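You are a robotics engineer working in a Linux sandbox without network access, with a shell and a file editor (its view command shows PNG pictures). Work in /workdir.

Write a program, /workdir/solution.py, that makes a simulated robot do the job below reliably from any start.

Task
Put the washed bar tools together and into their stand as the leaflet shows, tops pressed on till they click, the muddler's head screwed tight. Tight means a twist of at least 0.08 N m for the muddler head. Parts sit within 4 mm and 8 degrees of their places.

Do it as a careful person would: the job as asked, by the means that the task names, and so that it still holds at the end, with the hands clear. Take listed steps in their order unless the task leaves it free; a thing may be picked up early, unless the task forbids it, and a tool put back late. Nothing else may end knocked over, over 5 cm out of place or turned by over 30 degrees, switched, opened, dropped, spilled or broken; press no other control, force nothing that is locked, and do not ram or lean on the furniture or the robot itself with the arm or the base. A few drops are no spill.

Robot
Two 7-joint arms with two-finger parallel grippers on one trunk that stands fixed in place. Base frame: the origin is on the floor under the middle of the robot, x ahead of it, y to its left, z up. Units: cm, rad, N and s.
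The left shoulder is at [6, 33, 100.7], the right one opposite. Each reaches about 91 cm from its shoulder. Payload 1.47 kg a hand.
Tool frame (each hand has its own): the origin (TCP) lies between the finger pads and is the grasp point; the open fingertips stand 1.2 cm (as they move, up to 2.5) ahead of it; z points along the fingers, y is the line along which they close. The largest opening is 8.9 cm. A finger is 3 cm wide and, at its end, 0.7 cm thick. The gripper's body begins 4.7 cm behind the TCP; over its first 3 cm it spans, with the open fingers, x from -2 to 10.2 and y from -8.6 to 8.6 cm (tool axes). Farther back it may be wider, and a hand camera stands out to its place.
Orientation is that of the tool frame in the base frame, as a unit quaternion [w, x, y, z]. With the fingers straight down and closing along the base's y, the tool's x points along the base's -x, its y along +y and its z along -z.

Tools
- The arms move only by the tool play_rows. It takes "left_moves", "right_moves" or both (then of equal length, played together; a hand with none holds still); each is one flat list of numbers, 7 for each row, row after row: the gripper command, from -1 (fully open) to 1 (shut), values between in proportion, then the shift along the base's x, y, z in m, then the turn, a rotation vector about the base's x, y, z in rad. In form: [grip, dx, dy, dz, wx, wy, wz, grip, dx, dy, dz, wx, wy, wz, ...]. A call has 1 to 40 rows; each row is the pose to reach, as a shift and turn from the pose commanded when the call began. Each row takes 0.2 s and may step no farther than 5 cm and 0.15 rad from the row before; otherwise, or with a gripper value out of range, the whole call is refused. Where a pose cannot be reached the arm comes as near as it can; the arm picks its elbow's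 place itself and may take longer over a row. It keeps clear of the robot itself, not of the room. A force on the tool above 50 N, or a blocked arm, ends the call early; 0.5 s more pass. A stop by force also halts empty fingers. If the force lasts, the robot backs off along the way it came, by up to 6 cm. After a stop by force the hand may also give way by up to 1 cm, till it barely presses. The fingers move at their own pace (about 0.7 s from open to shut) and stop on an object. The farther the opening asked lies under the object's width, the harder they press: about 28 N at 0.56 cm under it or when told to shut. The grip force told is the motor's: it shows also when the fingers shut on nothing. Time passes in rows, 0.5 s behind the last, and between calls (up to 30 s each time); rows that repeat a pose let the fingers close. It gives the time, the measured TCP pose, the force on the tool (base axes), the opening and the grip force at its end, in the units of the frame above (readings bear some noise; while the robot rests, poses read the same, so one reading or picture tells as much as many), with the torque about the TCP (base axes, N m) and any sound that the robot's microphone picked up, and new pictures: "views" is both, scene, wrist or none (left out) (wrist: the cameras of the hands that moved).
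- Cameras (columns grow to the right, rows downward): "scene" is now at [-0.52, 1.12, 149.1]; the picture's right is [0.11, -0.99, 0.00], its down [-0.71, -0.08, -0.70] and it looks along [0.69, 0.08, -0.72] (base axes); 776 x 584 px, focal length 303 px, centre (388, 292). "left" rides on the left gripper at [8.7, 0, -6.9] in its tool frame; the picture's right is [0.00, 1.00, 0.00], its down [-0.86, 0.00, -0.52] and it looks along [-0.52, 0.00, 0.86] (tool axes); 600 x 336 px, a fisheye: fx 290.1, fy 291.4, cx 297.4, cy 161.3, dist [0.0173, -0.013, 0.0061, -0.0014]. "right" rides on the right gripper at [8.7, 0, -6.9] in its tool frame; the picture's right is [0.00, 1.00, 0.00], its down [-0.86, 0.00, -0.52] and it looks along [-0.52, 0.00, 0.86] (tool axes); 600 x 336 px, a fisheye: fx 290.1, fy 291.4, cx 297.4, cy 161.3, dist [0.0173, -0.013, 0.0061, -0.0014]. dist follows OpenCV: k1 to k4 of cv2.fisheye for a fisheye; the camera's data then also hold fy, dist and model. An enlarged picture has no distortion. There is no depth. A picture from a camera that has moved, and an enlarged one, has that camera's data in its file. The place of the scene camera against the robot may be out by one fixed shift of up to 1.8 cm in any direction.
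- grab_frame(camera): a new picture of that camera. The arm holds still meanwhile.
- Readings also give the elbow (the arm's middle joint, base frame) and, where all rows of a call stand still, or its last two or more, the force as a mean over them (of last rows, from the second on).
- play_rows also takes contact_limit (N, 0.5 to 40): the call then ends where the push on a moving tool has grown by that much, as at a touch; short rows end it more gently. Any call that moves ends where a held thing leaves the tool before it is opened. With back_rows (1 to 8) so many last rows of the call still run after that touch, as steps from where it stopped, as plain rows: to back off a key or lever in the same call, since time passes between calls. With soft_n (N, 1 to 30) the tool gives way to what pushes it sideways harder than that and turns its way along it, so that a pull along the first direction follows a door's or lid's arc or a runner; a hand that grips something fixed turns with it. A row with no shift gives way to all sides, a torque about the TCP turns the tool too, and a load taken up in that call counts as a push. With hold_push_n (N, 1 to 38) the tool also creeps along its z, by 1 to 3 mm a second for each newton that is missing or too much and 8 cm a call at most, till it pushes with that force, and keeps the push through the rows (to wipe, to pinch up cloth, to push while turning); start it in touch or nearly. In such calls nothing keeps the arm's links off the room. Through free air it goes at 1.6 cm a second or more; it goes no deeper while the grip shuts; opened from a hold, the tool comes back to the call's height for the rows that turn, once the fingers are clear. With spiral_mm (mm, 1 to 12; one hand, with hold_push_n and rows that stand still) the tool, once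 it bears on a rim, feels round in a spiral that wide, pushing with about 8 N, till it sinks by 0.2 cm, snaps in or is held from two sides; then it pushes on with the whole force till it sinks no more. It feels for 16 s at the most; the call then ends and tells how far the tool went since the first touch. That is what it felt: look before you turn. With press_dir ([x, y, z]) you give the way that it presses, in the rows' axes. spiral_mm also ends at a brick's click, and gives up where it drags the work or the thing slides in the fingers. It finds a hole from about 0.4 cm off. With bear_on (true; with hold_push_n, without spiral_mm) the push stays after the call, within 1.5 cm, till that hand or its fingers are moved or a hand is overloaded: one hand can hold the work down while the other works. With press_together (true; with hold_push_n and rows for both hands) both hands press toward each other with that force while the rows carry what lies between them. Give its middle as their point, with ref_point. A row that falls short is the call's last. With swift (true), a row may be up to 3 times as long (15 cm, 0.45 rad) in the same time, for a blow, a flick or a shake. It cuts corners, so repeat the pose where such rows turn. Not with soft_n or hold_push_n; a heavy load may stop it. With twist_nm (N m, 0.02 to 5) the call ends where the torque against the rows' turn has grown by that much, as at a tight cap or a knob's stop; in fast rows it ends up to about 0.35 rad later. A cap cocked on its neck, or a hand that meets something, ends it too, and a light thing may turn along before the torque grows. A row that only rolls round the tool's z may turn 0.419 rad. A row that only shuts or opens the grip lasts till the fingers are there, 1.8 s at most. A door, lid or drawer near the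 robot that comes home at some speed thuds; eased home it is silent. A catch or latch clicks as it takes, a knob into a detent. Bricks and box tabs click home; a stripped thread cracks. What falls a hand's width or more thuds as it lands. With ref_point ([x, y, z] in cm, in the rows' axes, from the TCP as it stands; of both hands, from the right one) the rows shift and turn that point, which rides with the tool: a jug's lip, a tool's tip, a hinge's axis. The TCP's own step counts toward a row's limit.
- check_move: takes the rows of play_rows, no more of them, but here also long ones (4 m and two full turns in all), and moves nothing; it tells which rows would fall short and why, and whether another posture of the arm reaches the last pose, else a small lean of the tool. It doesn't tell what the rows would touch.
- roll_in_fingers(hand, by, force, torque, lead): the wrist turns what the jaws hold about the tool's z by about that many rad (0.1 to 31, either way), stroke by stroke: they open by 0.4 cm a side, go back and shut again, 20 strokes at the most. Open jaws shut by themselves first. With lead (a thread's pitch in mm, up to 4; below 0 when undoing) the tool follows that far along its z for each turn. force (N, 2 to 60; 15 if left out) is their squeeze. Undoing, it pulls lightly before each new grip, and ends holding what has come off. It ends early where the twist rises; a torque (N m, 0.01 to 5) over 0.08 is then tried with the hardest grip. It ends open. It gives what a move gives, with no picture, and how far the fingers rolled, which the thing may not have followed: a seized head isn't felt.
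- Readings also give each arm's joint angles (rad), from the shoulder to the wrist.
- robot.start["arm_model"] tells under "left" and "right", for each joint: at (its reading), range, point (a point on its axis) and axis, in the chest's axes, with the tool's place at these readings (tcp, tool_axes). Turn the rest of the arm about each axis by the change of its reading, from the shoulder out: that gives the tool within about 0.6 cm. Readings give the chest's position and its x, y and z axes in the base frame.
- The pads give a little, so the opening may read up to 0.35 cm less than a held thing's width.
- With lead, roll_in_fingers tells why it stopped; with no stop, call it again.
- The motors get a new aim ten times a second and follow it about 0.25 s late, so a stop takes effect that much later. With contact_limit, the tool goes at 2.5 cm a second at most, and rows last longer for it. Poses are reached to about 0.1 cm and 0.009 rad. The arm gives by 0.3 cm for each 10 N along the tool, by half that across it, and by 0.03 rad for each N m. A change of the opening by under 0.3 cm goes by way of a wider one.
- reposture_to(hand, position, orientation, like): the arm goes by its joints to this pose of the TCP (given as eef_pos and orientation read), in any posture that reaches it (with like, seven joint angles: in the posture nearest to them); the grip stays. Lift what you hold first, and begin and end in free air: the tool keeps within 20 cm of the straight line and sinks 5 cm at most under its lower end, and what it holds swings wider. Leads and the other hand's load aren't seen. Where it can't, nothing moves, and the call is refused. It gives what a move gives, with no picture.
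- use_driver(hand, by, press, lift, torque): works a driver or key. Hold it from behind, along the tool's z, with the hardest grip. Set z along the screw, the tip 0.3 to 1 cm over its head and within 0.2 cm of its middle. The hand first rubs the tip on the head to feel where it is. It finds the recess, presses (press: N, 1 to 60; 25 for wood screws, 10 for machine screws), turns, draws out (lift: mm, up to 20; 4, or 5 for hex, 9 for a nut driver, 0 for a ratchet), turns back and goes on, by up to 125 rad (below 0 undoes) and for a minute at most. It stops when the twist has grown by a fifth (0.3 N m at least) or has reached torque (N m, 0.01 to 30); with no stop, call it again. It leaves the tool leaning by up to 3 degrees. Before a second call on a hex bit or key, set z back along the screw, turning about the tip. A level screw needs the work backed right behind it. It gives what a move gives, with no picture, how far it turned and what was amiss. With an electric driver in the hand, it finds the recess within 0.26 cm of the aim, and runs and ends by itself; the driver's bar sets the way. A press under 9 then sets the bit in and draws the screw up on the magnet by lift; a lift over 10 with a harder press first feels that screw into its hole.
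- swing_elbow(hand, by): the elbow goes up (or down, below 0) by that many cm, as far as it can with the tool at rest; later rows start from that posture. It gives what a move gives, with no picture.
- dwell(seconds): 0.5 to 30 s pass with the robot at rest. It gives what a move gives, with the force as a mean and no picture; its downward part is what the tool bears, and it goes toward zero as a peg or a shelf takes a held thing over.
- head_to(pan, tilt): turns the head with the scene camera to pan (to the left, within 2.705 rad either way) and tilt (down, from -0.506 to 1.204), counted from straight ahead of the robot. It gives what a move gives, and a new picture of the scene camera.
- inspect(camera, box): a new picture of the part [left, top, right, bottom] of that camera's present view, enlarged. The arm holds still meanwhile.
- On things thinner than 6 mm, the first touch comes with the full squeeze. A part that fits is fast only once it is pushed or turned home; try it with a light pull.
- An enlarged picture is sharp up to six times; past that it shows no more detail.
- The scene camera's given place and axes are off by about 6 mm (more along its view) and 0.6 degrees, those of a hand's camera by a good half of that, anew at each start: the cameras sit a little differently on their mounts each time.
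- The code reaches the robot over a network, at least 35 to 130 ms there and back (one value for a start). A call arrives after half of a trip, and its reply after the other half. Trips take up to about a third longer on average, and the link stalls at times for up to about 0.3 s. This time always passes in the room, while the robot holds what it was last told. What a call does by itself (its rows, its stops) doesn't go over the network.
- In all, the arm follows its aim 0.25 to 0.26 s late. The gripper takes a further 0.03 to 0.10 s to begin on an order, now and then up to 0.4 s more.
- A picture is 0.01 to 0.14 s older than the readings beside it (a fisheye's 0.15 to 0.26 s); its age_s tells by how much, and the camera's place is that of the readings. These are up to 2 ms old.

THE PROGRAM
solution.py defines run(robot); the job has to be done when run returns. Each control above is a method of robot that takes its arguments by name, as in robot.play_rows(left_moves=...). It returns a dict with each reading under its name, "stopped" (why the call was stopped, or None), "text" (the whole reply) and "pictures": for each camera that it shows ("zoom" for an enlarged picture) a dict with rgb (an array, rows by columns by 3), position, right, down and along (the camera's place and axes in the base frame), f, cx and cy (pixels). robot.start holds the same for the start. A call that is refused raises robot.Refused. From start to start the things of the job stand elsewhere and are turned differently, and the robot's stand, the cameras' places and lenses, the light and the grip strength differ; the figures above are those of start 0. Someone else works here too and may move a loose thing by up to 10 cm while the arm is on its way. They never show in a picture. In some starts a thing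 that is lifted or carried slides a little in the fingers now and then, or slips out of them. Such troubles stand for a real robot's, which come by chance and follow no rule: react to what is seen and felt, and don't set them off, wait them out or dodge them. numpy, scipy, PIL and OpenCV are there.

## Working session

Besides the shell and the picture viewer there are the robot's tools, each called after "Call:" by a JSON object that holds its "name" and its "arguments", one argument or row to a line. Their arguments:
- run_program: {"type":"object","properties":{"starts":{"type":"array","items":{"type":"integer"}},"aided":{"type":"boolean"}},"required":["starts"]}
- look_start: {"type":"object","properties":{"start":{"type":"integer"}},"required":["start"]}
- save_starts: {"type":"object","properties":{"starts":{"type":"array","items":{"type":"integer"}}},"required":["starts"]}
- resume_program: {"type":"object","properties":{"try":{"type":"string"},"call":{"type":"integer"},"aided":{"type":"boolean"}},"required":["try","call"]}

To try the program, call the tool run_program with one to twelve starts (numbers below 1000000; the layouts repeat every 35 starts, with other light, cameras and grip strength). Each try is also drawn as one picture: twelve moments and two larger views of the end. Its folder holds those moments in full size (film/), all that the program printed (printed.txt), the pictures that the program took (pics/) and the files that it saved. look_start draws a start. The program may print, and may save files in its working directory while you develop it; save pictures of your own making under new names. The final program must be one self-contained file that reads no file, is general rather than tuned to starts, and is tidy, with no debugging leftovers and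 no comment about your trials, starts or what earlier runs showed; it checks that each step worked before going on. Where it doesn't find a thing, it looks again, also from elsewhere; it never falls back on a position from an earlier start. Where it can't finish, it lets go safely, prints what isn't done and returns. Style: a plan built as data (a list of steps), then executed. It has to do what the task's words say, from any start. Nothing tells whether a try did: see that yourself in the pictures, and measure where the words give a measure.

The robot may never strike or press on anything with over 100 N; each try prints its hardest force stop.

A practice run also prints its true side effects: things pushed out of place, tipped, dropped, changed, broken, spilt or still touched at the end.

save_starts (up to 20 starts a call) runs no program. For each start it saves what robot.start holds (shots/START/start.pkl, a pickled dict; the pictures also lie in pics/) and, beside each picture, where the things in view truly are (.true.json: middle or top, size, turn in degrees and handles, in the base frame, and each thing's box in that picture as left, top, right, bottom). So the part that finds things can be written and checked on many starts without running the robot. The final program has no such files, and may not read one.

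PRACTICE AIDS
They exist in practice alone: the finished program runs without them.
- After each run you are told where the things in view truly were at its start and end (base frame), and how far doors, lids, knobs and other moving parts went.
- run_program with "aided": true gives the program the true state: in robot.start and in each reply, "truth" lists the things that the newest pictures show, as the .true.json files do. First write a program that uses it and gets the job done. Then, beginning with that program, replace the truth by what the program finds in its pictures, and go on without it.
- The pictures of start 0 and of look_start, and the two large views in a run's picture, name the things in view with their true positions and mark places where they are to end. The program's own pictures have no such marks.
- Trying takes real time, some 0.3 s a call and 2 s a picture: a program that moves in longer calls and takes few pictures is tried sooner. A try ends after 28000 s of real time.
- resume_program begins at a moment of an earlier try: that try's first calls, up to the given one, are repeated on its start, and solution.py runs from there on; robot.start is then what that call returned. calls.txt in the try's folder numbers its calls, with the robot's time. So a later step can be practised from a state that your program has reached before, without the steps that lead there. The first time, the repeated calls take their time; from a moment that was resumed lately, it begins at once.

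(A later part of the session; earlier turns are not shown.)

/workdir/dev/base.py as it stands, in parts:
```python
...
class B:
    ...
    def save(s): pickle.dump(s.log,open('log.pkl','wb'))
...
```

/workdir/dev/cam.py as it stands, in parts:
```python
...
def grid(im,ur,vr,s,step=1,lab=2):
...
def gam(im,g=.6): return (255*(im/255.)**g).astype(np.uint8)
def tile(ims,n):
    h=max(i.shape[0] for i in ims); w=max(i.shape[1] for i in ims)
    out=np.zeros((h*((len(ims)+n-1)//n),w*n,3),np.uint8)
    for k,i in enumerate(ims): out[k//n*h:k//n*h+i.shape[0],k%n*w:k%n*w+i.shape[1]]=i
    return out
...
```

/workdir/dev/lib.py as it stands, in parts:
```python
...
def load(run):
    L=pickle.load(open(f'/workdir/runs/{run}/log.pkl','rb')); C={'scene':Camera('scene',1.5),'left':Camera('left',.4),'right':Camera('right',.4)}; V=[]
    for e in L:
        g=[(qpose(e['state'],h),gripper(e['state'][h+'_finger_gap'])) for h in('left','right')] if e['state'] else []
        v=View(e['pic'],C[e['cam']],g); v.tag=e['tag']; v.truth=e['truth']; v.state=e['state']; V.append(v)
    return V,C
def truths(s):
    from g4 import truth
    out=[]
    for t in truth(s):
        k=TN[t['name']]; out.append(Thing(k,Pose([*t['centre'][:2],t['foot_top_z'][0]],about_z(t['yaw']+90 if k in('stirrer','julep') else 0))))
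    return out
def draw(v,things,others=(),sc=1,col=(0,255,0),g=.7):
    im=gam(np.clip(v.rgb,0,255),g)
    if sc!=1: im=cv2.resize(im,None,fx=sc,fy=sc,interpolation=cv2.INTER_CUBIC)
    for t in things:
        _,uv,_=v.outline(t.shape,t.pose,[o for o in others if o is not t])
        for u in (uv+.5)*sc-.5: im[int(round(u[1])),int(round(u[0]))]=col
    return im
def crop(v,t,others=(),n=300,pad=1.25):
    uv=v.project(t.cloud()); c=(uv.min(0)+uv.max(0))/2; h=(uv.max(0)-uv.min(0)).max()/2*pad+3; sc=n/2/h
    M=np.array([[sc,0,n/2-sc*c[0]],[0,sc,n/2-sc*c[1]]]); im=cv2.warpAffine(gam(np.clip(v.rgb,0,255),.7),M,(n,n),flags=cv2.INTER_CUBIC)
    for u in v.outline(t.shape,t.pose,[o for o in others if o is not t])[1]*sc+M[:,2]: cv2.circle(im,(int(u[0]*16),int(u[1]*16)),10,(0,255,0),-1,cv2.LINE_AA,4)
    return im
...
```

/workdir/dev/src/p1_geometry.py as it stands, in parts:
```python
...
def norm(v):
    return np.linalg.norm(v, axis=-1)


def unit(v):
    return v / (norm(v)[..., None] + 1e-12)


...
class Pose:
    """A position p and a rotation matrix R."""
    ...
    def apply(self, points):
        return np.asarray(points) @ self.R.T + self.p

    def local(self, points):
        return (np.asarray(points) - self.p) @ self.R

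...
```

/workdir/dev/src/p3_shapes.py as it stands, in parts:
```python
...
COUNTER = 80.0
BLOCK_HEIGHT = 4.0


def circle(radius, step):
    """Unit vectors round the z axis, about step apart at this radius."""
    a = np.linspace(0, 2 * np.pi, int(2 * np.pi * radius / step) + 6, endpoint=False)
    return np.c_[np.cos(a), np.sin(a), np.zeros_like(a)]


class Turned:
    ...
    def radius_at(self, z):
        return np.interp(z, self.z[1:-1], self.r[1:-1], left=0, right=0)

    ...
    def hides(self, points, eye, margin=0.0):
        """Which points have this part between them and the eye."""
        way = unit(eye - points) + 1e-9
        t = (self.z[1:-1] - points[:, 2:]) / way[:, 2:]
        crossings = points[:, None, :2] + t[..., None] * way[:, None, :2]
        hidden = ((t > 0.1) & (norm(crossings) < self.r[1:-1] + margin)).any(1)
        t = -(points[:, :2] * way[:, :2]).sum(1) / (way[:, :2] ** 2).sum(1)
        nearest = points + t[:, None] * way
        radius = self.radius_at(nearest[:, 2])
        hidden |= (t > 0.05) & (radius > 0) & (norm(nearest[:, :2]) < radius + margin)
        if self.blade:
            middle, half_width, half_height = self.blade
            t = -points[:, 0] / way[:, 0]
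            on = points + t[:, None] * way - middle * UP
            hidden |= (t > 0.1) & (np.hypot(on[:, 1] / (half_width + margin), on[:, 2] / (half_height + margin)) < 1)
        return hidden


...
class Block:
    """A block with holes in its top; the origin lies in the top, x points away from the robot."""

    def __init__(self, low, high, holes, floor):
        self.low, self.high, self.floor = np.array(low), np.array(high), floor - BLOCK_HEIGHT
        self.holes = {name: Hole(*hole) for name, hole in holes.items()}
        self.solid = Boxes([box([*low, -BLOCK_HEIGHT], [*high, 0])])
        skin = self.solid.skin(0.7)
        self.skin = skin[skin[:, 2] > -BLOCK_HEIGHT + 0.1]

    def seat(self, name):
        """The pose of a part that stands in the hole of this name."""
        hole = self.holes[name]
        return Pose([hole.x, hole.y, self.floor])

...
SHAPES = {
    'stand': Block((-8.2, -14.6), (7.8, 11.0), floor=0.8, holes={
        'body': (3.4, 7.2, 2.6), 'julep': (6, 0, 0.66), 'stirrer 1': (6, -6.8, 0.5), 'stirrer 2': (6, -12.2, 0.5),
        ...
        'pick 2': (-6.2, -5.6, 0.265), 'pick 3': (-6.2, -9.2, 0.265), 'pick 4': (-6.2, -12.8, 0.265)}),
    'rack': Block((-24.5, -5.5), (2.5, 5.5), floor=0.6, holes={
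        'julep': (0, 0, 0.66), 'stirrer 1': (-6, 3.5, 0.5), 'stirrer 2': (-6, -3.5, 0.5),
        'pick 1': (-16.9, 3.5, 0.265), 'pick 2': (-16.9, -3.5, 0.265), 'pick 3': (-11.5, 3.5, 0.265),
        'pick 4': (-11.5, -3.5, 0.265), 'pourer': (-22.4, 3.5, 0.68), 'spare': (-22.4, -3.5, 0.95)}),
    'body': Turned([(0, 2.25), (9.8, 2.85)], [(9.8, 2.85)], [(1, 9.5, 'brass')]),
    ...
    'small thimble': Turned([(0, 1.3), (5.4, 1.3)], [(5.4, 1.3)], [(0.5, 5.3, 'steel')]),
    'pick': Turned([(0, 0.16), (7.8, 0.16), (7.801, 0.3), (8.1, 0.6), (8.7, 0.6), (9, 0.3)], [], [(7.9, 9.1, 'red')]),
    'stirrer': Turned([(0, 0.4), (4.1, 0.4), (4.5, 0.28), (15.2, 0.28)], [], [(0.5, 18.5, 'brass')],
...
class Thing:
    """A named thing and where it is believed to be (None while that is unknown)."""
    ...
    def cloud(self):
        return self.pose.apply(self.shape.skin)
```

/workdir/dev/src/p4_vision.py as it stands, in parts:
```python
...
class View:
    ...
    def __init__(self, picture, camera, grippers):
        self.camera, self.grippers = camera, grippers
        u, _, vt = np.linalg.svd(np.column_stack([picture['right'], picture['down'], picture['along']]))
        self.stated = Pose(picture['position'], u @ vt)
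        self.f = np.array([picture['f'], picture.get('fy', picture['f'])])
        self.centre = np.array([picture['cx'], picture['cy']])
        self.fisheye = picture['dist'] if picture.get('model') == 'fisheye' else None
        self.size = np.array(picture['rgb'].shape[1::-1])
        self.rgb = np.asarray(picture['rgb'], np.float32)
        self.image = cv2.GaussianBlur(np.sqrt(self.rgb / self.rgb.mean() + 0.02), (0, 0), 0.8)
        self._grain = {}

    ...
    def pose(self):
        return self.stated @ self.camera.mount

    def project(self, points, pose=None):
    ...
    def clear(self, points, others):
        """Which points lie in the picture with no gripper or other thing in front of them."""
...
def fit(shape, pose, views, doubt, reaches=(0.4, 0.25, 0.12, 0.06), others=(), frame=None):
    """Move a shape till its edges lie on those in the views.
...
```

```bash
cd /workdir; cat dev/lib.py dev/e9.py dev/t6.py dev/cam.py
```

```text
import glob,pickle,sys,time
for f in sorted(glob.glob('/workdir/dev/src/p*.py')): exec(compile(open(f).read(),f,'exec'))
from cam import tile,save,gam,grid
np.set_printoptions(linewidth=200,suppress=True,precision=3)
TN={'brass shaker body':'body','bitters bottle':'bottle','wooden muddler handle':'handle','large thimble measure':'large thimble','small thimble measure':'small thimble','brass stirrer':'stirrer','cocktail pick':'pick','julep strainer':'julep','lemon reamer':'reamer','brass strainer top':'top','brass shaker cap':'cap','muddler head':'head'}
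def qpose(st,h):
    w,x,y,z=st[h+'_orientation']; return Pose(st[h+'_eef_pos'],Rotation.from_quat([x,y,z,w]).as_matrix())
def load(run):
    L=pickle.load(open(f'/workdir/runs/{run}/log.pkl','rb')); C={'scene':Camera('scene',1.5),'left':Camera('left',.4),'right':Camera('right',.4)}; V=[]
    for e in L:
        g=[(qpose(e['state'],h),gripper(e['state'][h+'_finger_gap'])) for h in('left','right')] if e['state'] else []
        v=View(e['pic'],C[e['cam']],g); v.tag=e['tag']; v.truth=e['truth']; v.state=e['state']; V.append(v)
    return V,C
def truths(s):
    from g4 import truth
    out=[]
    for t in truth(s):
        k=TN[t['name']]; out.append(Thing(k,Pose([*t['centre'][:2],t['foot_top_z'][0]],about_z(t['yaw']+90 if k in('stirrer','julep') else 0))))
    return out
def draw(v,things,others=(),sc=1,col=(0,255,0),g=.7):
    im=gam(np.clip(v.rgb,0,255),g)
    if sc!=1: im=cv2.resize(im,None,fx=sc,fy=sc,interpolation=cv2.INTER_CUBIC)
    for t in things:
        _,uv,_=v.outline(t.shape,t.pose,[o for o in others if o is not t])
        for u in (uv+.5)*sc-.5: im[int(round(u[1])),int(round(u[0]))]=col
    return im
def crop(v,t,others=(),n=300,pad=1.25):
    uv=v.project(t.cloud()); c=(uv.min(0)+uv.max(0))/2; h=(uv.max(0)-uv.min(0)).max()/2*pad+3; sc=n/2/h
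    M=np.array([[sc,0,n/2-sc*c[0]],[0,sc,n/2-sc*c[1]]]); im=cv2.warpAffine(gam(np.clip(v.rgb,0,255),.7),M,(n,n),flags=cv2.INTER_CUBIC)
    for u in v.outline(t.shape,t.pose,[o for o in others if o is not t])[1]*sc+M[:,2]: cv2.circle(im,(int(u[0]*16),int(u[1]*16)),10,(0,255,0),-1,cv2.LINE_AA,4)
    return im
S0={0:(71.4,6.8),1:(60.2,5.6),2:(66,6),3:(61.6,-1.8),4:(72,-4),5:(71.2,6.2),6:(66.2,2.8),7:(70.2,-9.2),8:(61.8,3.4),9:(66.4,7.8)}

import pickle
def rectify(pic,z,x0,y0,nx,ny,sc):
    U,V=np.meshgrid(np.arange(ny*sc)/sc,np.arange(nx*sc)/sc); d=np.stack([x0-V,y0-U,0*U+z],-1)-pic['position']
    x,y,w=d@pic['right'],d@pic['down'],d@pic['along']
    return cv2.remap(pic['rgb'],(pic['cx']+pic['f']*x/w).astype(np.float32),(pic['cy']+pic['f']*y/w).astype(np.float32),cv2.INTER_LINEAR)
def pj(pic,P):
    d=np.array(P)-pic['position']; return np.stack([pic['cx']+pic['f']*(d@pic['right'])/(d@pic['along']),pic['cy']+pic['f']*(d@pic['down'])/(d@pic['along'])],-1)
def look_pose(target,heading,pitch,z):
    R=attitude(heading,pitch); ray=R@CAMERA_IN_TOOL.R@[0,-.15,1]; off=R@CAMERA_IN_TOOL.p
    return Pose(target+ray*(z+off[2]-target[2])/ray[2]-off,R)
def run(robot):
    L=Link(robot); H=[Hand(L,'left'),Hand(L,'right')]; log=[]
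    def snap(tag,cam,box=None):
        r=L.call('grab_frame',camera=cam) if box is None else L.call('inspect',camera=cam,box=[int(b) for b in box])
        pic=list(r['pictures'].values())[0]
        log.append(dict(tag=tag,cam=cam,pic=pic,state={k:v for k,v in L.readings.items() if k not in('pictures','text','arm_model','truth')},truth=r.get('truth'))); return pic
    def park(h): h.swing(Pose([38,h.side*48,114],attitude(-h.side*10,30)),EASY_POSTURE)
    for h in H: park(h)
    r=L.call('head_to',pan=0,tilt=.75); p=r['pictures']['scene']
    HO=[(-7.2,3.4,2.6),(0,6,.66),(6.8,6,.5),(12.2,6,.5),(0,0,2),(6.4,0,1.2),(12.2,0,.95),(-8.2,-5.2,1.8),(-3,-5.8,1.4)]
    sc=5; T=np.zeros((20*sc,30*sc),np.float32); T[2*sc:18*sc,int(2.2*sc):int(27.8*sc)]=1
    for u,v,r in HO: cv2.circle(T,(int((u+13.2)*sc),int((9.8-v)*sc)),int(r*sc+.5),.3,-1)
    log.append(dict(tag='wide',cam='scene',pic=p,state={},truth=None))
    im=rectify(p,84,100,45,60,80,sc).astype(np.float32); m=np.clip(im[...,0]-im[...,2],0,None)*(im[...,0]>1.15*im[...,1])
    r=cv2.matchTemplate(m,T,cv2.TM_CCOEFF_NORMED); j,i=np.unravel_index(r.argmax(),r.shape); S=np.array([100-j/sc-9.8,45-i/sc-13.2,84]); print(S,r.max())
    for y0,y1 in((-4,46),(-46,4)):
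        uv=pj(p,[S+[x,y,z] for x in(-22,20) for y in(y0,y1) for z in(-4,8)]); snap('half','scene',np.r_[np.maximum(uv.min(0),0),np.minimum(uv.max(0),[776,584])])
    for h in H:
        first=True
        for x,y in((-11,29),(7,29),(7,9),(-11,9)):
            c=S+[x,y*h.side,0]; a=h.heading_to(c); R=attitude(a,30); P=Pose(np.r_[(c-R@CAMERA_IN_TOOL.p)[:2],104],R)
            if first: h.swing(P,EASY_POSTURE); first=False
            else: h.move(P)
            L.call('dwell',seconds=.5); snap('raw',h.name); snap('over',h.name,[132,0,468,336])
        c=S+[0,-1.8,0]; a=h.heading_to(c)
        for da,pi in((-35,35),(0,48),(35,35)):
            h.move(look_pose(c,a+da,pi,102)); L.call('dwell',seconds=.5); snap('cal',h.name,[150,0,450,280]); print(h.joints)
        park(h)
    pickle.dump(log,open('log.pkl','wb'))
from lib import *
out={}
for s in range(10):
    V,C=load(f'011_start{s}'); t0=time.time()
    st=Thing('stand',Pose([*S0[s],84])); W=[v for v in V if v.tag in('cal','half')]
    calibrate([st],W,(2.,.6,.25,.12,.06,.06))
    res=[misfit(v.match(st.shape,st.pose,.06),st.pose) for v in W]
    print(s,st.pose.p,'%.2f'%st.pose.yaw,'%.1fs'%(time.time()-t0),np.array([np.median(np.abs(r)) for r in res]).round(2),'%.2f'%mean_support(st.shape,st.pose,W),*[np.r_[c.mount.p,np.degrees(rotvec(c.mount.R))].round(1) for c in C.values()])
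    out[s]=(st.pose.p,st.pose.R,{k:(c.mount.p,c.mount.R) for k,c in C.items()})
pickle.dump(out,open('cal011.pkl','wb'))
T=truths(s); save(tile([draw(v,T+[st],T+[st]) for v in V[1:3]+[V[4],V[11]]],2))
V,C=load('011_start9'); st=Thing('stand',Pose(*out[9][:2]))
for k in C: C[k].mount=Pose(*out[9][2][k])
for v in V[3:11]+V[14:22]:
    m=v.match(st.shape,st.pose,.2)
    if len(m.points)>100: print(v.tag,len(m.points),np.linalg.lstsq(m.normals,-misfit(m,st.pose).clip(-1.5,1.5),rcond=None)[0].round(2),end='; ')
import numpy as np, cv2, pickle
def proj(pic,P):
    P=np.asarray(P,float); d=P-pic['position']
    x,y,z=d@pic['right'],d@pic['down'],d@pic['along']
    if pic.get('model')=='fisheye':
        r=np.hypot(x,y)+1e-12; t=np.arctan2(r,z); k=pic['dist']
        td=t*(1+k[0]*t**2+k[1]*t**4+k[2]*t**6+k[3]*t**8)
        return np.stack([pic['cx']+pic['f']*td*x/r,pic['cy']+pic['fy']*td*y/r],-1)
    return np.stack([pic['cx']+pic['f']*x/z,pic['cy']+pic['f']*y/z],-1)
def rectify(pic,o,u,v,ur,vr,s):
    U,V=np.meshgrid(np.arange(ur[0],ur[1],1/s),np.arange(vr[1],vr[0],-1/s))
    P=o+U[...,None]*u+V[...,None]*v
    m=proj(pic,P).astype(np.float32)
    return cv2.remap(pic['rgb'],m[...,0],m[...,1],cv2.INTER_CUBIC)
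def grid(im,ur,vr,s,step=1,lab=2):
    im=im.copy(); ov=im.copy()
    for a in np.arange(np.ceil(ur[0]),ur[1],step):
        x=int(round((a-ur[0])*s)); cv2.line(ov,(x,0),(x,im.shape[0]),(0,255,255) if a else (255,0,0),1)
    for a in np.arange(np.ceil(vr[0]),vr[1],step):
        y=int(round((vr[1]-a)*s)); cv2.line(ov,(0,y),(im.shape[1],y),(0,255,255) if a else (255,0,0),1)
    im=cv2.addWeighted(im,.7,ov,.3,0)
    for a in np.arange(np.ceil(ur[0]),ur[1],step):
        if a%lab==0: cv2.putText(im,'%g'%a,(int(round((a-ur[0])*s))+1,10),0,.35,(255,255,0))
    for a in np.arange(np.ceil(vr[0]),vr[1],step):
        if a%lab==0: cv2.putText(im,'%g'%a,(1,int(round((vr[1]-a)*s))-1),0,.35,(255,255,0))
    return im
def gam(im,g=.6): return (255*(im/255.)**g).astype(np.uint8)
def tile(ims,n):
    h=max(i.shape[0] for i in ims); w=max(i.shape[1] for i in ims)
    out=np.zeros((h*((len(ims)+n-1)//n),w*n,3),np.uint8)
    for k,i in enumerate(ims): out[k//n*h:k//n*h+i.shape[0],k%n*w:k%n*w+i.shape[1]]=i
    return out
def save(im,f='/tmp/a.png'): cv2.imwrite(f,np.ascontiguousarray(im[...,::-1]))
```

View /workdir/start0/pics/000_scene.png

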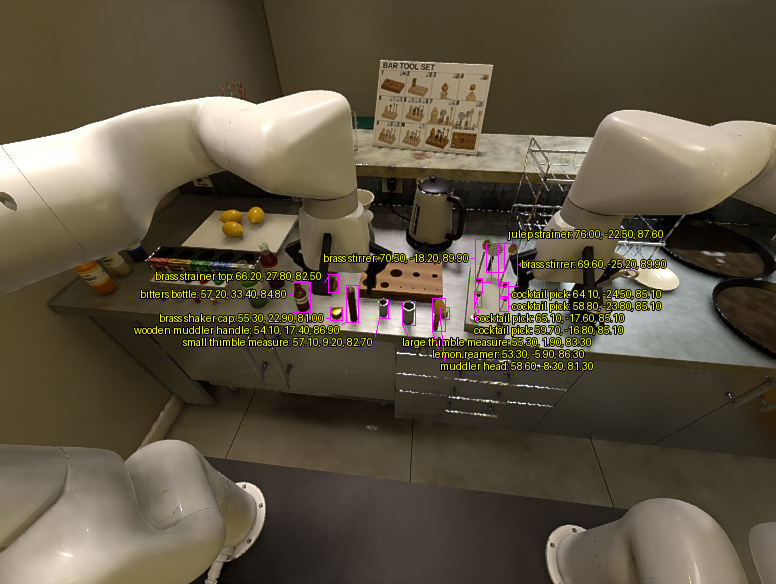

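```bash
cd /workdir/dev; cat g4.py; cat base2.py; cat > t7.py <<'E'
from lib import *
V,C=load('011_start3')
save(tile([draw(v,[]) for v in V[1:3]],2))
print([ (v.tag,v.camera.name,v.size,v.f) for v in V])
E
python t7.py; ls ../shots
```

```text
from cam import *
import json
def truth(s):
    allt={}
    for c in ['scene','left','right']:
        for t in json.load(open(f'/workdir/shots/{s}/pics/000_{c}.true.json'))['things']:
            allt[(t['name'],tuple(t['centre']))]=t
    return list(allt.values())
if __name__=='__main__':
  ims=[]
  for s in range(20):
    st=pickle.load(open(f'../shots/{s}/start.pkl','rb')); T=truth(s)
    j=[t for t in T if 'julep' in t['name']][0]
    ur,vr=(-60,55),(38,105); sc=4.3
    im=gam(rectify(st['pictures']['scene'],np.array([0,0,82]),np.array([0,-1,0]),np.array([1,0,0]),ur,vr,sc),.8)
    im=grid(im,ur,vr,sc,10,10)
    for t in T:
        c=(int((-t['centre'][1]-ur[0])*sc),int((vr[1]-t['centre'][0])*sc)); cv2.circle(im,c,int(t['size'][0]/2*sc),(255,0,255),1)
    ims.append(im); print(s,j['centre'][:2],j['yaw'])
  save(tile(ims,4))
  import collections
  D=collections.defaultdict(list); gaps=[]
  for s in range(20):
    T=[t for t in truth(s) if t['foot_top_z'][0]<80.3]
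    for t in T: D[t['name']].append(t['centre'][:2])
    gaps.append(min(np.hypot(*(np.array(a['centre'][:2])-b['centre'][:2]))-a['size'][0]/2-b['size'][0]/2 for a in T for b in T if a is not b))
  for k,v in D.items(): print(k,np.min(v,0),np.max(v,0))
  print(np.round(gaps,1))
TIPG=[0,1,2.2,4.5,6.7,8.9]; TIPZ=[2.45,2.55,2.55,2.45,2.0,1.2]
class H:
    def __init__(s,robot,h,sh):
        s.r=robot; s.h=h; s.sh=sh; s.grip=-1; s.sync()
    def meas(s): return np.array(s.sh.last[s.h+'_eef_pos']),q2R(s.sh.last[s.h+'_orientation'])
    def sync(s): s.p,s.R=s.meas()
    def rp(s,p,R,like):
        s.sh.call('reposture_to',hand=s.h,position=[float(a) for a in p],orientation=[float(a) for a in R2q(R)],like=like); s.p,s.R=np.array(p,float),R; s.show('rp')
    def show(s,tag=''):
        r=s.sh.last;h=s.h;p,R=s.meas()
        extra=[l[:150] for l in r['text'].split('\n') if not any(l.startswith(a) for a in('t:','left_','right_','chest','head pan','left joints','right joints'))]
        print(f"{r['t']} {h[0]} {tag} {p} e{np.round(p-s.p,2)} {np.round(np.degrees(Rot.from_matrix(R@s.R.T).as_rotvec()),1)} F{r[h+'_wrist_force']} T{r[h+'_torque']} g{r[h+'_finger_gap']}/{r[h+'_grip_force']}",*extra)
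    def path(s,poses,gap=None,tag='',**k):
        if gap is not None: s.grip=G(gap)
        for i in range(0,len(poses),40):
            ch=poses[i:i+40]; rows=[]
            for p,R in ch: rows+=[s.grip]+list((p-s.p)/100)+list(Rot.from_matrix(R@s.R.T).as_rotvec())
            r=s.sh.call('play_rows',**{s.h+'_moves':[float(x) for x in rows]},**k)
            if r['stopped']: s.sync(); break
            s.p,s.R=ch[-1]
        s.show(tag); return r
    def line(s,a,b,step=4,rstep=.13):
        w=Rot.from_matrix(b[1]@a[1].T).as_rotvec(); n=int(max(1,np.ceil(np.linalg.norm(b[0]-a[0])/step),np.ceil(np.linalg.norm(w)/rstep)))
        return [(a[0]+(b[0]-a[0])*i/n,Rot.from_rotvec(w*i/n).as_matrix()@a[1]) for i in range(1,n+1)]
    def via(s,way,step=4,hold=0,**k):
        P=[];a=(s.p,s.R)
        for p,R in way: b=(np.array(p,float),R); P+=s.line(a,b,step); a=b
        return s.path(P+[a]*hold,**k)
    def by(s,d,**k): return s.via([(s.p+np.array(d,float),s.R)],**k)
    def trim(s,p,R,n=2):
        for i in range(n):
            pm,Rm=s.meas(); e=p-pm
            if np.linalg.norm(e)<.04: break
            s.via([(s.p+.6*e,s.R)],tag='trim'); print('     left',np.round(p-s.meas()[0],2))
def gpose(xy,zc,yaw,pitch,w,ahead=.4):
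    # zc: height of the finger's lowest corner
    R=top(yaw,pitch); tip=np.interp(w,TIPG,TIPZ); f=np.array([np.cos(np.radians(yaw)),np.sin(np.radians(yaw)),0])
    return np.r_[xy,zc]-ahead*f-R@[-1.5,0,tip],R
def up(p,z): return np.r_[p[:2],z]
def pick(a,xy,zc,yaw,pitch,w,z=102,op=1.4,ahead=.4):
    p,R=gpose(xy,zc,yaw,pitch,w,ahead)
    a.via([(up(a.p,max(a.p[2],z)),a.R),(up(p,z),R),(p+[0,0,2],R)],gap=w+op,tag='pre'); a.via([(p,R)],step=1,tag='down'); a.trim(p,R,1); a.by([0,0,0],gap=0,tag='shut')
def over(a,xy,zc,yaw,pitch,w,z=102,ahead=.4):
    p,R=gpose(xy,zc,yaw,pitch,w,ahead)
    a.via([(up(a.p,z),a.R),(up(p,z),R),(p+[0,0,1],R),(p,R)],hold=1,tag='over'); a.trim(p,R); print('   ',a.sh.last[a.h+'_joint angles'])
[('wide', 'scene', array([776, 584]), array([294.9, 294.9])), ('half', 'scene', array([776, 584]), array([1059.4, 1059.4])), ('half', 'scene', array([776, 584]), array([1059.4, 1059.4])), ('raw', 'left', array([600, 336]), array([290.1, 291.4])), ('over', 'left', array([600, 600]), array([397., 397.])), ('raw', 'left', array([600, 336]), array([290.1, 291.4])), ('over', 'left', array([600, 600]), array([397., 397.])), ('raw', 'left', array([600, 336]), array([290.1, 291.4])), ('over', 'left', array([600, 600]), array([397., 397.])), ('raw', 'left', array([600, 336]), array([290.1, 291.4])), ('over', 'left', array([600, 600]), array([397., 397.])), ('cal', 'left', array([600, 600]), array([469.4, 469.4])), ('cal', 'left', array([600, 600]), array([469.4, 469.4])), ('cal', 'left', array([600, 600]), array([469.4, 469.4])), ('raw', 'right', array([600, 336]), array([290.1, 291.4])), ('over', 'right', array([600, 600]), array([397., 397.])), ('raw', 'right', array([600, 336]), array([290.1, 291.4])), ('over', 'right', array([600, 600]), array([397., 397.])), ('raw',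 'right', array([600, 336]), array([290.1, 291.4])), ('over', 'right', array([600, 600]), array([397., 397.])), ('raw', 'right', array([600, 336]), array([290.1, 291.4])), ('over', 'right', array([600, 600]), array([397., 397.])), ('cal', 'right', array([600, 600]), array([469.4, 469.4])), ('cal', 'right', array([600, 600]), array([469.4, 469.4])), ('cal', 'right', array([600, 600]), array([469.4, 469.4]))]
0
1
10
11
12
13
14
15
16
17
18
19
2
3
4
5
6
7
8
9
```

View /tmp/a.png

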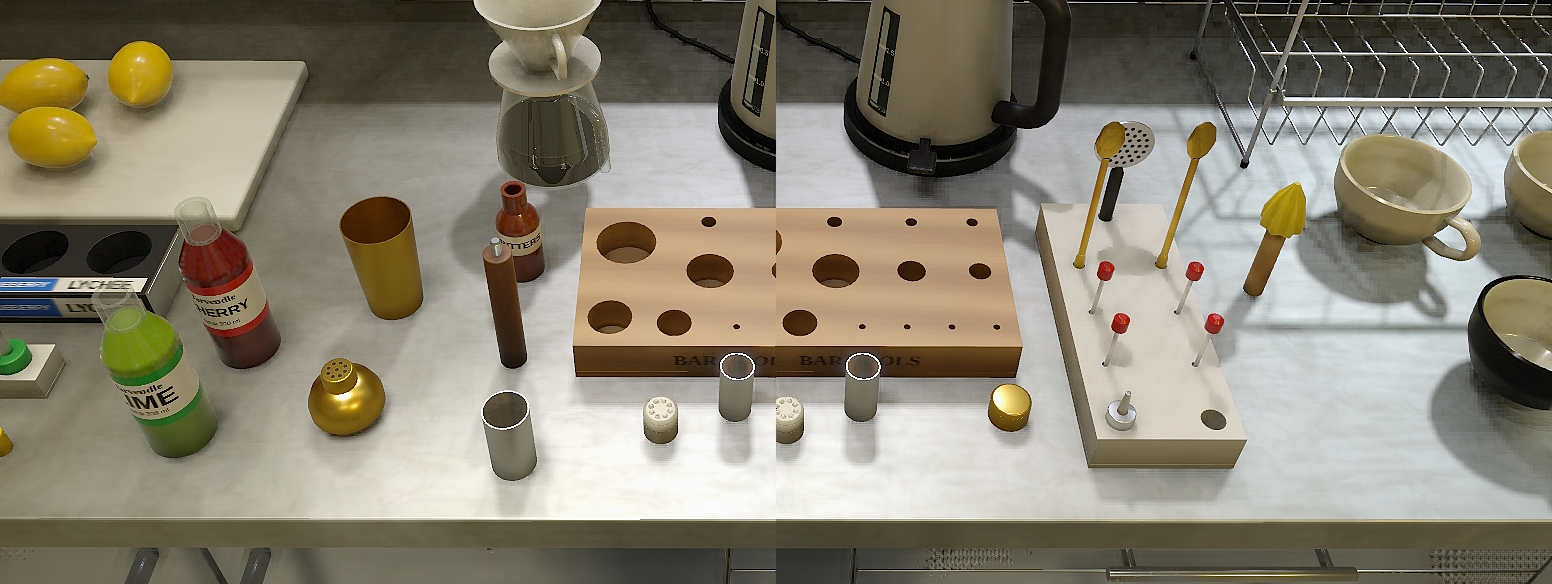

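```bash
cd /workdir/dev; sed -i "s/self.centre = np.array(\[picture\['cx'\], picture\['cy'\]\])/self.centre = np.array([picture['cx'], picture['cy']]) - 0.5/" src/p4_vision.py; python t6.py | cut -c1-230; cat >> lib.py <<'E'
def loadcal(s):
    out=pickle.load(open('/workdir/dev/cal011.pkl','rb')); V,C=load(f'011_start{s}')
    for k in C: C[k].mount=Pose(*out[s][2][k])
    return V,C,Thing('stand',Pose(*out[s][:2]))
def rect(v,frame,xr,yr,sc,g=.7):
    Y,X=np.meshgrid(np.arange(yr[1],yr[0],-1/sc),np.arange(xr[1],xr[0],-1/sc)); uv=v.project(frame.apply(np.stack([X,Y,0*X],-1))).astype(np.float32)
    return gam(np.clip(cv2.remap(v.rgb,uv,None,cv2.INTER_CUBIC),0,255),g)
E
cat > t7.py <<'E'
from lib import *
ims=[]
for s in (3,5):
    V,C,st=loadcal(s); T=truths(s); j=[t for t in T if t.kind=='julep'][0]
    rk=Thing('rack',Pose([*j.pose.p[:2],84],j.pose.R)); W=[v for v in V if v.tag in('over','half')]
    f=fit(rk.shape,rk.pose,W,(1,1,0,0,0,.1),others=T); print(f.pose.p,f.pose.yaw,f.score,j.pose.p,j.pose.yaw)
    for v in (V[2],V[15],V[17]): ims.append(grid(rect(v,f.pose,(-27,5),(-8,8),16),(-8,8),(-27,5),16))
save(tile(ims,6))
E
python t7.py
```

```text
0 [71.213  6.819 83.944] 0.10 2.5s [0.25 0.3  0.15 0.14 0.13 0.31 0.27 0.34] 0.96 [-0.2  0.4  0.3  0.2  0.   0.2] [0.  0.2 0.  0.2 0.3 0.1] [-0.  -0.3 -0.1  0.4 -0.3 -0.3]
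1 [61.249  6.765 83.948] 0.12 1.8s [0.15 0.17 0.39 0.44 0.55 0.23 0.33 0.25] 0.95 [-0.6 -0.4 -0.1  0.2 -0.4  0.2] [-0.1  0.1  0.2 -0.2  0.2 -0.1] [ 0.3  0.3  0.3 -0.2 -0.1  0.3]
2 [66.241  6.841 83.983] -0.09 1.8s [0.18 0.26 0.26 0.13 0.18 0.28 0.18 0.31] 0.96 [-0.7 -0.2  0.6 -0.1 -0.2 -0.2] [-0.1  0.2 -0.8 -0.  -0.  -0. ] [ 0.1 -0.4 -0.3  0.1  0.1 -0. ]
3 [61.195 -3.235 83.989] -0.19 2.0s [0.1  0.12 0.18 0.25 0.23 0.3  0.21 0.14] 0.96 [ 0.6  1.  -0.   0.4  0.4  0. ] [-0.1  0.2 -0.  -0.   0.1 -0. ] [ 0.2 -0.1 -0.4  0.3 -0.2 -0.2]
4 [71.201 -3.12  84.021] -0.03 2.4s [0.17 0.19 0.24 0.17 0.19 0.68 0.27 0.28] 0.96 [-0.7  0.   1.7 -0.3 -0.1 -0.4] [-0.   0.  -0.5  0.3  0.4  0.1] [-0.4 -0.3  0.8  0.  -0.1  0. ]
5 [71.171  6.815 83.956] 0.20 2.0s [0.26 0.26 0.31 0.32 0.31 0.23 0.37 0.24] 0.96 [-0.4  0.8 -0.6  0.4 -0.1 -0.1] [-0.4  0.3 -0.5 -0.1 -0.2 -0.1] [-0.3  0.   0.4 -0.2 -0.3 -0. ]
6 [66.215  1.763 83.973] -0.03 1.8s [0.11 0.14 0.15 0.16 0.2  0.12 0.12 0.18] 0.96 [ 0.8  0.3  0.9  0.3  0.  -0. ] [-0.2  0.1 -0.1 -0.3  0.1 -0.1] [-0.2  0.  -0.3 -0.1 -0.4  0. ]
7 [71.226 -8.205 83.947] 0.10 2.3s [0.1  0.12 0.17 0.18 0.17 0.2  0.24 0.17] 0.96 [-0.6 -0.2  1.1  0.3 -0.2  0.2] [ 0.1 -0.2  0.4 -0.2 -0.   0.2] [-0.2 -0.4 -0.  -0.1 -0.4 -0. ]
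8 [61.214  1.766 83.907] 0.16 2.2s [0.17 0.23 0.22 0.19 0.25 0.14 0.18 0.21] 0.95 [ 1.   0.5 -0.   0.   0.3 -0.1] [ 0.1  0.1 -0.6 -0.1  0.2  0. ] [-0.1  0.1 -0.  -0.  -0.1  0.2]
9 [66.183  6.782 83.97 ] -0.07 2.1s [0.32 0.28 0.47 0.35 0.32 0.18 0.27 0.19] 0.95 [ 0.5 -0.2  1.4 -0.2  0.2  0.1] [ 0.2 -0.2  0.3 -0.2 -0.6  0.2] [ 0.3  0.   0.6 -0.2  0.2  0.2]
raw 335 [-0.22  0.15]; raw 314 [0.21 0.15]; raw 404 [ 0.09 -0.01]; over 454 [0.35 0.27]; raw 329 [-0.24 -0.13]; over 476 [-0.15  0.22]; raw 246 [ 0.22 -0.04]; over 128 [ 0.09 -0.06]; raw 324 [ 0.29 -0.3 ]; raw 406 [-0.18 -0.24]; o
[ 68.183 -27.495  84.   ] -0.15797908035942498 0.6059416393360205 [ 68.2 -27.5  80.6] 0.0
[ 78.229 -17.454  84.   ] 0.1648982653762232 0.6074480075463372 [ 78.2 -17.5  80.6] 0.0
```

View /tmp/a.png

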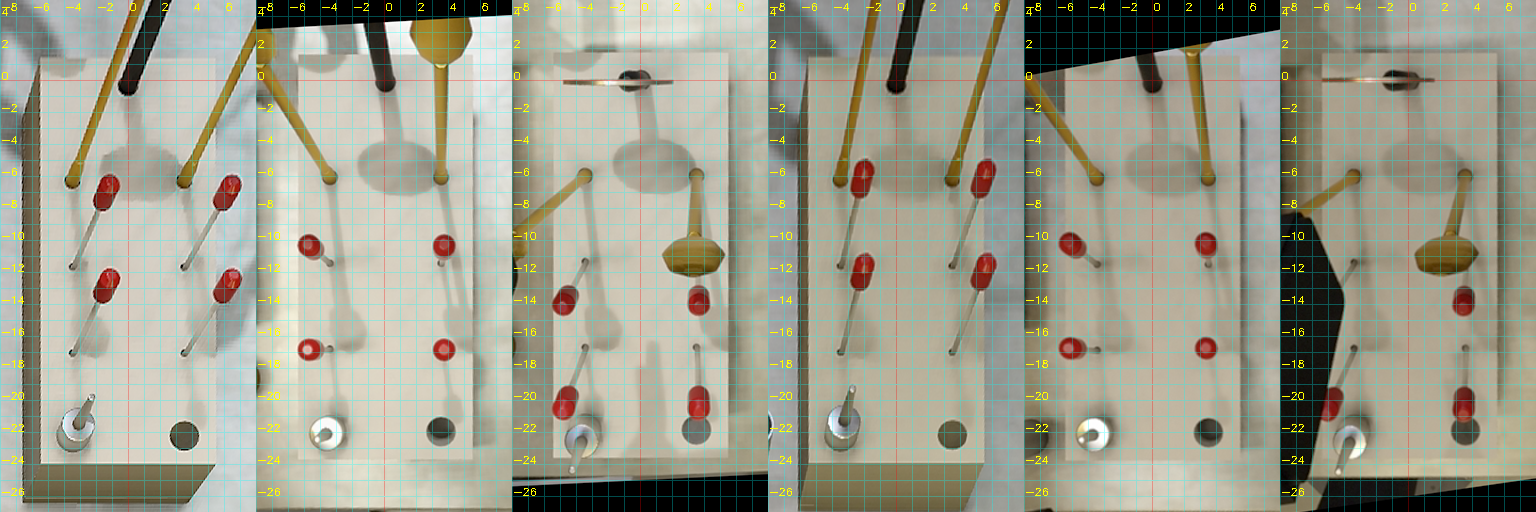

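```bash
cd /workdir/dev; cat > t7.py <<'E'
from lib import *
class Pts:
    def __init__(s,f): s.f=f
    def edges(s,eye,step): return s.f(step)
def ring(r):
    def f(step):
        c=circle(r,step/2); return r*c,np.c_[-c[:,1],c[:,0],c[:,2]]
    return Pts(f)
def seg(a,b):
    a,b=np.array(a,float),np.array(b,float)
    def f(step):
        t=np.linspace(0,1,40)[:,None]; return a+t*(b-a),np.tile(unit(b-a),(40,1))
    return Pts(f)
R={}
for s in range(10):
    V,C,st=loadcal(s); T=truths(s); j=[t for t in T if t.kind=='julep'][0]
    W=[v for v in V if v.tag in('over','half','cal')]
    F=Pose([*j.pose.p[:2],84.2],j.pose.R)
    F=fit(Block((-23.7,-5.5),(1.6,5.5),{'a':(-22.1,-3.5,.9)},0),F,W,(.05,.05,0,0,0,.02),others=T).pose
    def go(n,sh,p,d):
        f=fit(sh,F@Pose(p),W,d,others=T,frame=F@Pose(p),reaches=(.3,.2,.1,.06)); R.setdefault(n,[]).append(np.r_[F.local(f.pose.p)+[0,0,84.2],f.score])
    for r in(.85,.9,.95): go('spare%g'%r,ring(r),[-22.1,-3.5,0],(1,1,1,0,0,0))
    for x in(-11.4,-16.8):
        for y in(3.5,-3.5): go(f'pick{x},{y}',ring(.265),[x,y,0],(1,1,0,0,0,0))
    go('front',seg([0,-5,0],[0,5,0]),[-23.7,0,0],(1,0,1,0,0,0)); go('back',seg([0,-5,0],[0,5,0]),[1.6,0,0],(1,0,1,0,0,0))
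    go('l',seg([-23,0,0],[1,0,0]),[0,5.5,0],(0,1,1,0,0,0)); go('r',seg([-23,0,0],[1,0,0]),[0,-5.5,0],(0,1,1,0,0,0))
    for t in T:
        if t.kind in('pick','stirrer'):
            p=F.local(t.pose.p); R.setdefault(f'T{t.kind}{round(p[0]/2)},{np.sign(p[1])}',[]).append(np.r_[p,0])
for k,v in R.items(): print(k,np.median(v,0),np.std(v,0))
E
python t7.py
```

```text
spare0.85 [-22.004  -3.619  83.806   0.95 ] [0.066 0.052 0.028 0.032]
spare0.9 [-22.012  -3.63   83.805   0.959] [0.053 0.058 0.037 0.032]
spare0.95 [-21.982  -3.641  83.773   0.959] [0.06  0.053 0.037 0.032]
pick-11.4,3.5 [-11.435   3.561  84.2     0.247] [0.065 0.097 0.    0.105]
pick-11.4,-3.5 [-11.437  -3.544  84.2     0.162] [0.052 0.098 0.    0.053]
pick-16.8,3.5 [-16.834   3.439  84.2     0.19 ] [0.061 0.11  0.    0.06 ]
pick-16.8,-3.5 [-16.775  -3.514  84.2     0.221] [0.143 0.101 0.    0.115]
front [-23.714  -0.     83.817   0.807] [0.049 0.    0.169 0.121]
back [ 1.749  0.    83.768  0.845] [0.062 0.    0.037 0.078]
l [-0.     5.388 83.738  0.935] [0.    0.036 0.043 0.02 ]
r [ 0.    -5.623 83.803  0.862] [0.    0.064 0.154 0.073]
Tstirrer-3,1.0 [-6.041  3.4   -3.6    0.   ] [0.045 0.06  0.    0.   ]
Tstirrer-3,-1.0 [-6.039 -3.602 -3.6    0.   ] [0.062 0.062 0.    0.   ]
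Tpick-6,1.0 [-11.516   3.315  -3.6     0.   ] [0.06  0.067 0.    0.   ]
Tpick-9,1.0 [-17.014   3.41   -3.6     0.   ] [0. 0. 0. 0.]
Tpick-6,-1.0 [-11.492  -3.687  -3.6     0.   ] [0.062 0.068 0.    0.   ]
Tpick-8,-1.0 [-16.898  -3.726  -3.6     0.   ] [0.05  0.068 0.    0.   ]
Tpick-8,1.0 [-16.899   3.273  -3.6     0.   ] [0.057 0.06  0.    0.   ]
```

```bash
cd /workdir/dev; python - <<'E'
import re
s=open('src/p3_shapes.py').read()
s=s.replace("BLOCK_HEIGHT = 4.0\n","HOLE_DEPTH = 3.2\n")
s=s.replace("""    def __init__(self, low, high, holes, floor):
        self.low, self.high, self.floor = np.array(low), np.array(high), floor - BLOCK_HEIGHT
""","""    def __init__(self, low, high, height, holes):
        self.low, self.high, self.height = np.array(low), np.array(high), height
""").replace("[*low, -BLOCK_HEIGHT]","[*low, -height]").replace("> -BLOCK_HEIGHT + 0.1","> 0.1 - height").replace("hole.y, self.floor]","hole.y, -HOLE_DEPTH]")
s=s.replace("(7.8, 11.0), floor=0.8, holes","(7.8, 11.0), height=4.0, holes")
s=s.replace("Block((-24.5, -5.5), (2.5, 5.5), floor=0.6,","Block((-23.7, -5.5), (1.75, 5.5), height=3.8,").replace("(-6, 3.5, 0.5)","(-6.05, 3.5, 0.5)").replace("(-6, -3.5, 0.5)","(-6.05, -3.5, 0.5)")
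s=s.replace("(-22.4, 3.5, 0.68), 'spare': (-22.4, -3.5, 0.95)","(-22.0, 3.5, 0.68), 'spare': (-22.0, -3.5, 0.9)")
open('src/p3_shapes.py','w').write(s)
E
cat >> lib.py <<'E'
def scene(s):
    V,C,st=loadcal(s); T=truths(s); j=[t for t in T if t.kind=='julep'][0]; W=[v for v in V if v.tag in('over','half','cal')]
    rk=Thing('rack'); rk.pose=fit(rk.shape,Pose([*j.pose.p[:2],83.8],j.pose.R),W,(1,1,0,0,0,.1),others=T).pose
    T.append(Thing('pourer',rk.pose@rk.shape.seat('pourer')+[0,0,1.6]))
    return V,C,st,rk,T,W
E
cat > t7.py <<'E'
from lib import *
ims=[]
V,C,st,rk,T,W=scene(5)
for k in('pourer','stirrer','julep','pick'):
    t=[a for a in T if a.kind==k][0]
    vs=[v for v in W if v.clear(t.cloud(),[]).mean()>.7][:5]
    for v in (vs+vs*5)[:5]: ims.append(crop(v,t,T+[st,rk],n=300))
save(tile(ims,5))
E
python t7.py; ls ../runs/010_start0/pics | head -50; cat e8.py | head -40
```

```text
000_left.json
000_left.png
000_right.json
000_right.png
000_scene.json
000_scene.png
010_zoom.json
010_zoom.png
015_zoom.json
015_zoom.png
019_right.json
019_right.png
026_zoom.json
026_zoom.png
031_zoom.json
031_zoom.png
035_right.json
035_right.png
043_right.json
043_right.png
def variant():
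    import os
    for i in range(12):
        try: os.mkdir(f'/tmp/var/{i}'); return i
        except FileExistsError: pass
class Lost(Exception): pass
def put(a,xy,zc,yaw,pitch,w,lift=4.5,z=102,op=1.2):
    over(a,xy,zc+lift,yaw,pitch,w,z=z)
    if a.sh.last[a.h+'_finger_gap']<w*.3: raise Lost()
    a.by([0,0,-lift+.5],step=.5,contact_limit=4,tag='in'); a.by([0,0,0],gap=w+op); a.via([(up(a.p,z+4),a.R)])
def spiral(a,f,mm=3):
    k=dict(spiral_mm=mm) if mm else {}
    a.path([(a.p,a.R)]*(3 if mm else 10),hold_push_n=f,press_dir=[0,0,-1],tag='spiral',**k); print(a.sh.last['text'].split('\n')[-1]); a.sync()
def run(robot):
    b=E(robot)
    try: run2(robot,b)
    except Lost: print('LOST')
    b.save()
def run2(robot,b):
    L=H(robot,'left',b); R=H(robot,'right',b); v=variant(); print('variant',v)
    T={t['name']:np.array(t['centre'][:2]) for t in robot.start['truth']}
    R.rp([50,-40,110],top(10,35),[-.3,-.3,-.5,1.8,0,1.2,0])
    L.rp([50,30,110],top(-10,35),[-.3,-.3,-.5,1.8,0,1.2,0])
    if v%4==0:
        pick(R,T['lemon reamer'],87.3,10,30,3.4); put(R,hole(12.2,0),87.3,25,30,3.4); b.tr('reamer','right'); R.via([([50,-30,110],R.R)])
        pick(L,T['wooden muddler handle'],89,-20,30,2.2); put(L,hole(6.4,0),89,-20,30,2.2,z=103)
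        pick(L,T['small thimble measure'],83.3,-20,30,2.6); put(L,hole(-3,-5.8),83.3+1,-20,30,2.6,lift=3.5+.2)
        pick(L,T['large thimble measure'],84,-20,30,3.4); put(L,hole(-8.2,-5.2),84+.5,-20,30,3.4,lift=4); b.tr('thimble|handle','left')
        L.via([([50,30,110],L.R)])
        pick(R,T['muddler head'],80.7,25,20,2.7,z=104,op=1); R.via([(up(R.p,104),R.R),([55,-30,108],R.R)])
        p,Rh=gpose(hole(6.4,0),87.2,-5,88,2.2,ahead=-1)
        L.rp(up(p-8*Rh[:,2],104),Rh,[-0.08,0.72,0.66,1.9,-2.99,0.9,2.64]); print(b.last['left_joint angles'])
        L.via([(p-8*Rh[:,2],Rh)],gap=3.4); L.via([(p,Rh)],contact_limit=4); L.trim(p,Rh); L.by([0,0,0],gap=0); print(b.last['left_joint angles']); b.tr('handle','left')
        over(R,hole(6.4,0),94.6+.7+.4,10,20,2.7,z=106); b.tr('head|handle','left'); b.tr('head|handle','scene',[330,180,490,340])
        R.by([0,0,-1.8],step=.25,contact_limit=3,tag='on'); b.tr('head|handle','left'); spiral(R,6); b.tr('head|handle','left')
        c=np.r_[hole(6.4,0),0]
        def turn(deg,dz,step,**k):
            n=int(np.ceil(abs(deg)/step)); P=[(c+Rz(deg*i/n)@(R.p-c)+[0,0,dz*i/n],Rz(deg*i/n)@R.R) for i in range(1,n+1)]
            return R.path(P,**k)
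        R.by([0,0,0],gap=3.6); p,Rs=gpose(hole(6.4,0),93.9,45,20,2.7); R.via([(p,Rs)])
```

View /tmp/a.png

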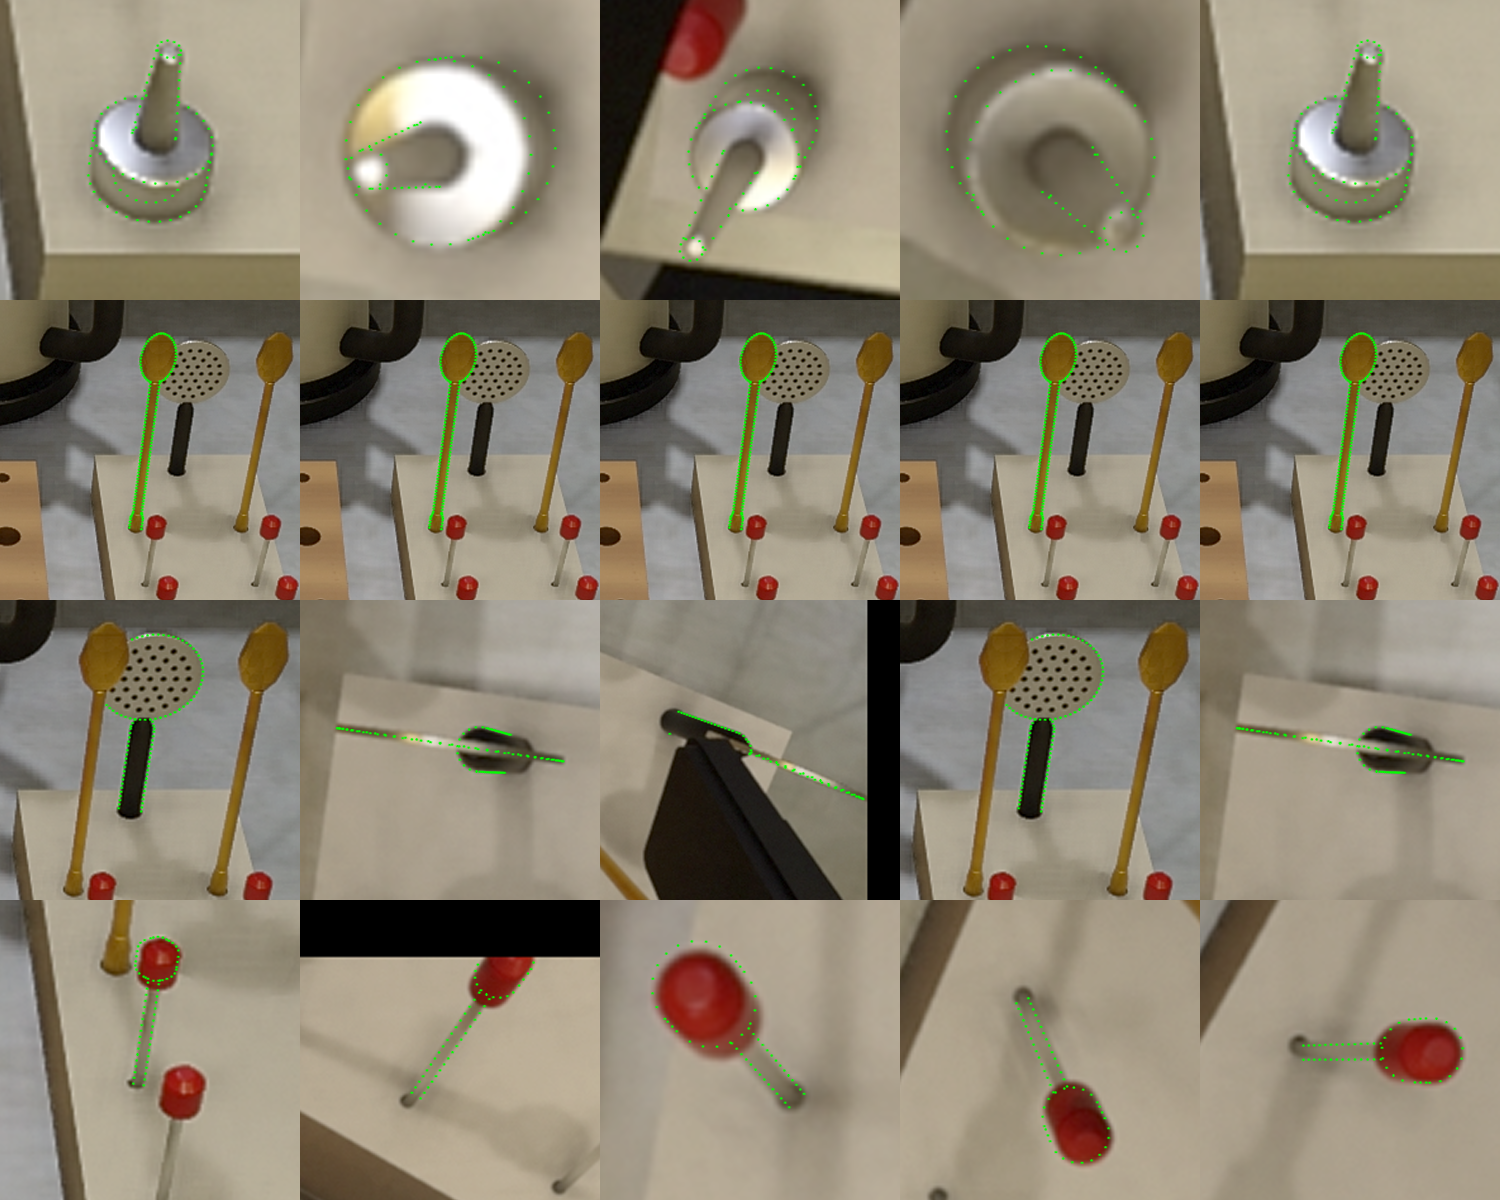

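```bash
cd /workdir/dev; python - <<'E'
s=open('src/p3_shapes.py').read()
s=s.replace("""        nearest = points + t[:, None] * way
        radius = self.radius_at(nearest[:, 2])
        hidden |= (t > 0.05) & (radius > 0) & (norm(nearest[:, :2]) < radius + margin)
""","""        nearest = points + np.maximum(t, 0.2)[:, None] * way
        radius = self.radius_at(nearest[:, 2])
        hidden |= (radius > 0) & (norm(nearest[:, :2]) < radius + margin)
""")
s=s.replace("[(0, 0.16), (7.8, 0.16), (7.801, 0.3), (8.1, 0.6), (8.7, 0.6), (9, 0.3)]","[(0, 0.16), (7.7, 0.16), (7.701, 0.57), (8.7, 0.57), (9, 0.3)]")
open('src/p3_shapes.py','w').write(s)
E
cat > t7.py <<'E'
from lib import *
ims=[]
for s in range(10):
    V,C,st=loadcal(s)
    ims.append(grid(rect(V[0],st.pose+[0,0,-4],(-26,40),(-52,56),4.7),(-56,52),(-26,40),4.7,10,10))
save(tile(ims,3))
E
python t7.py
```

```text
(no output)
```

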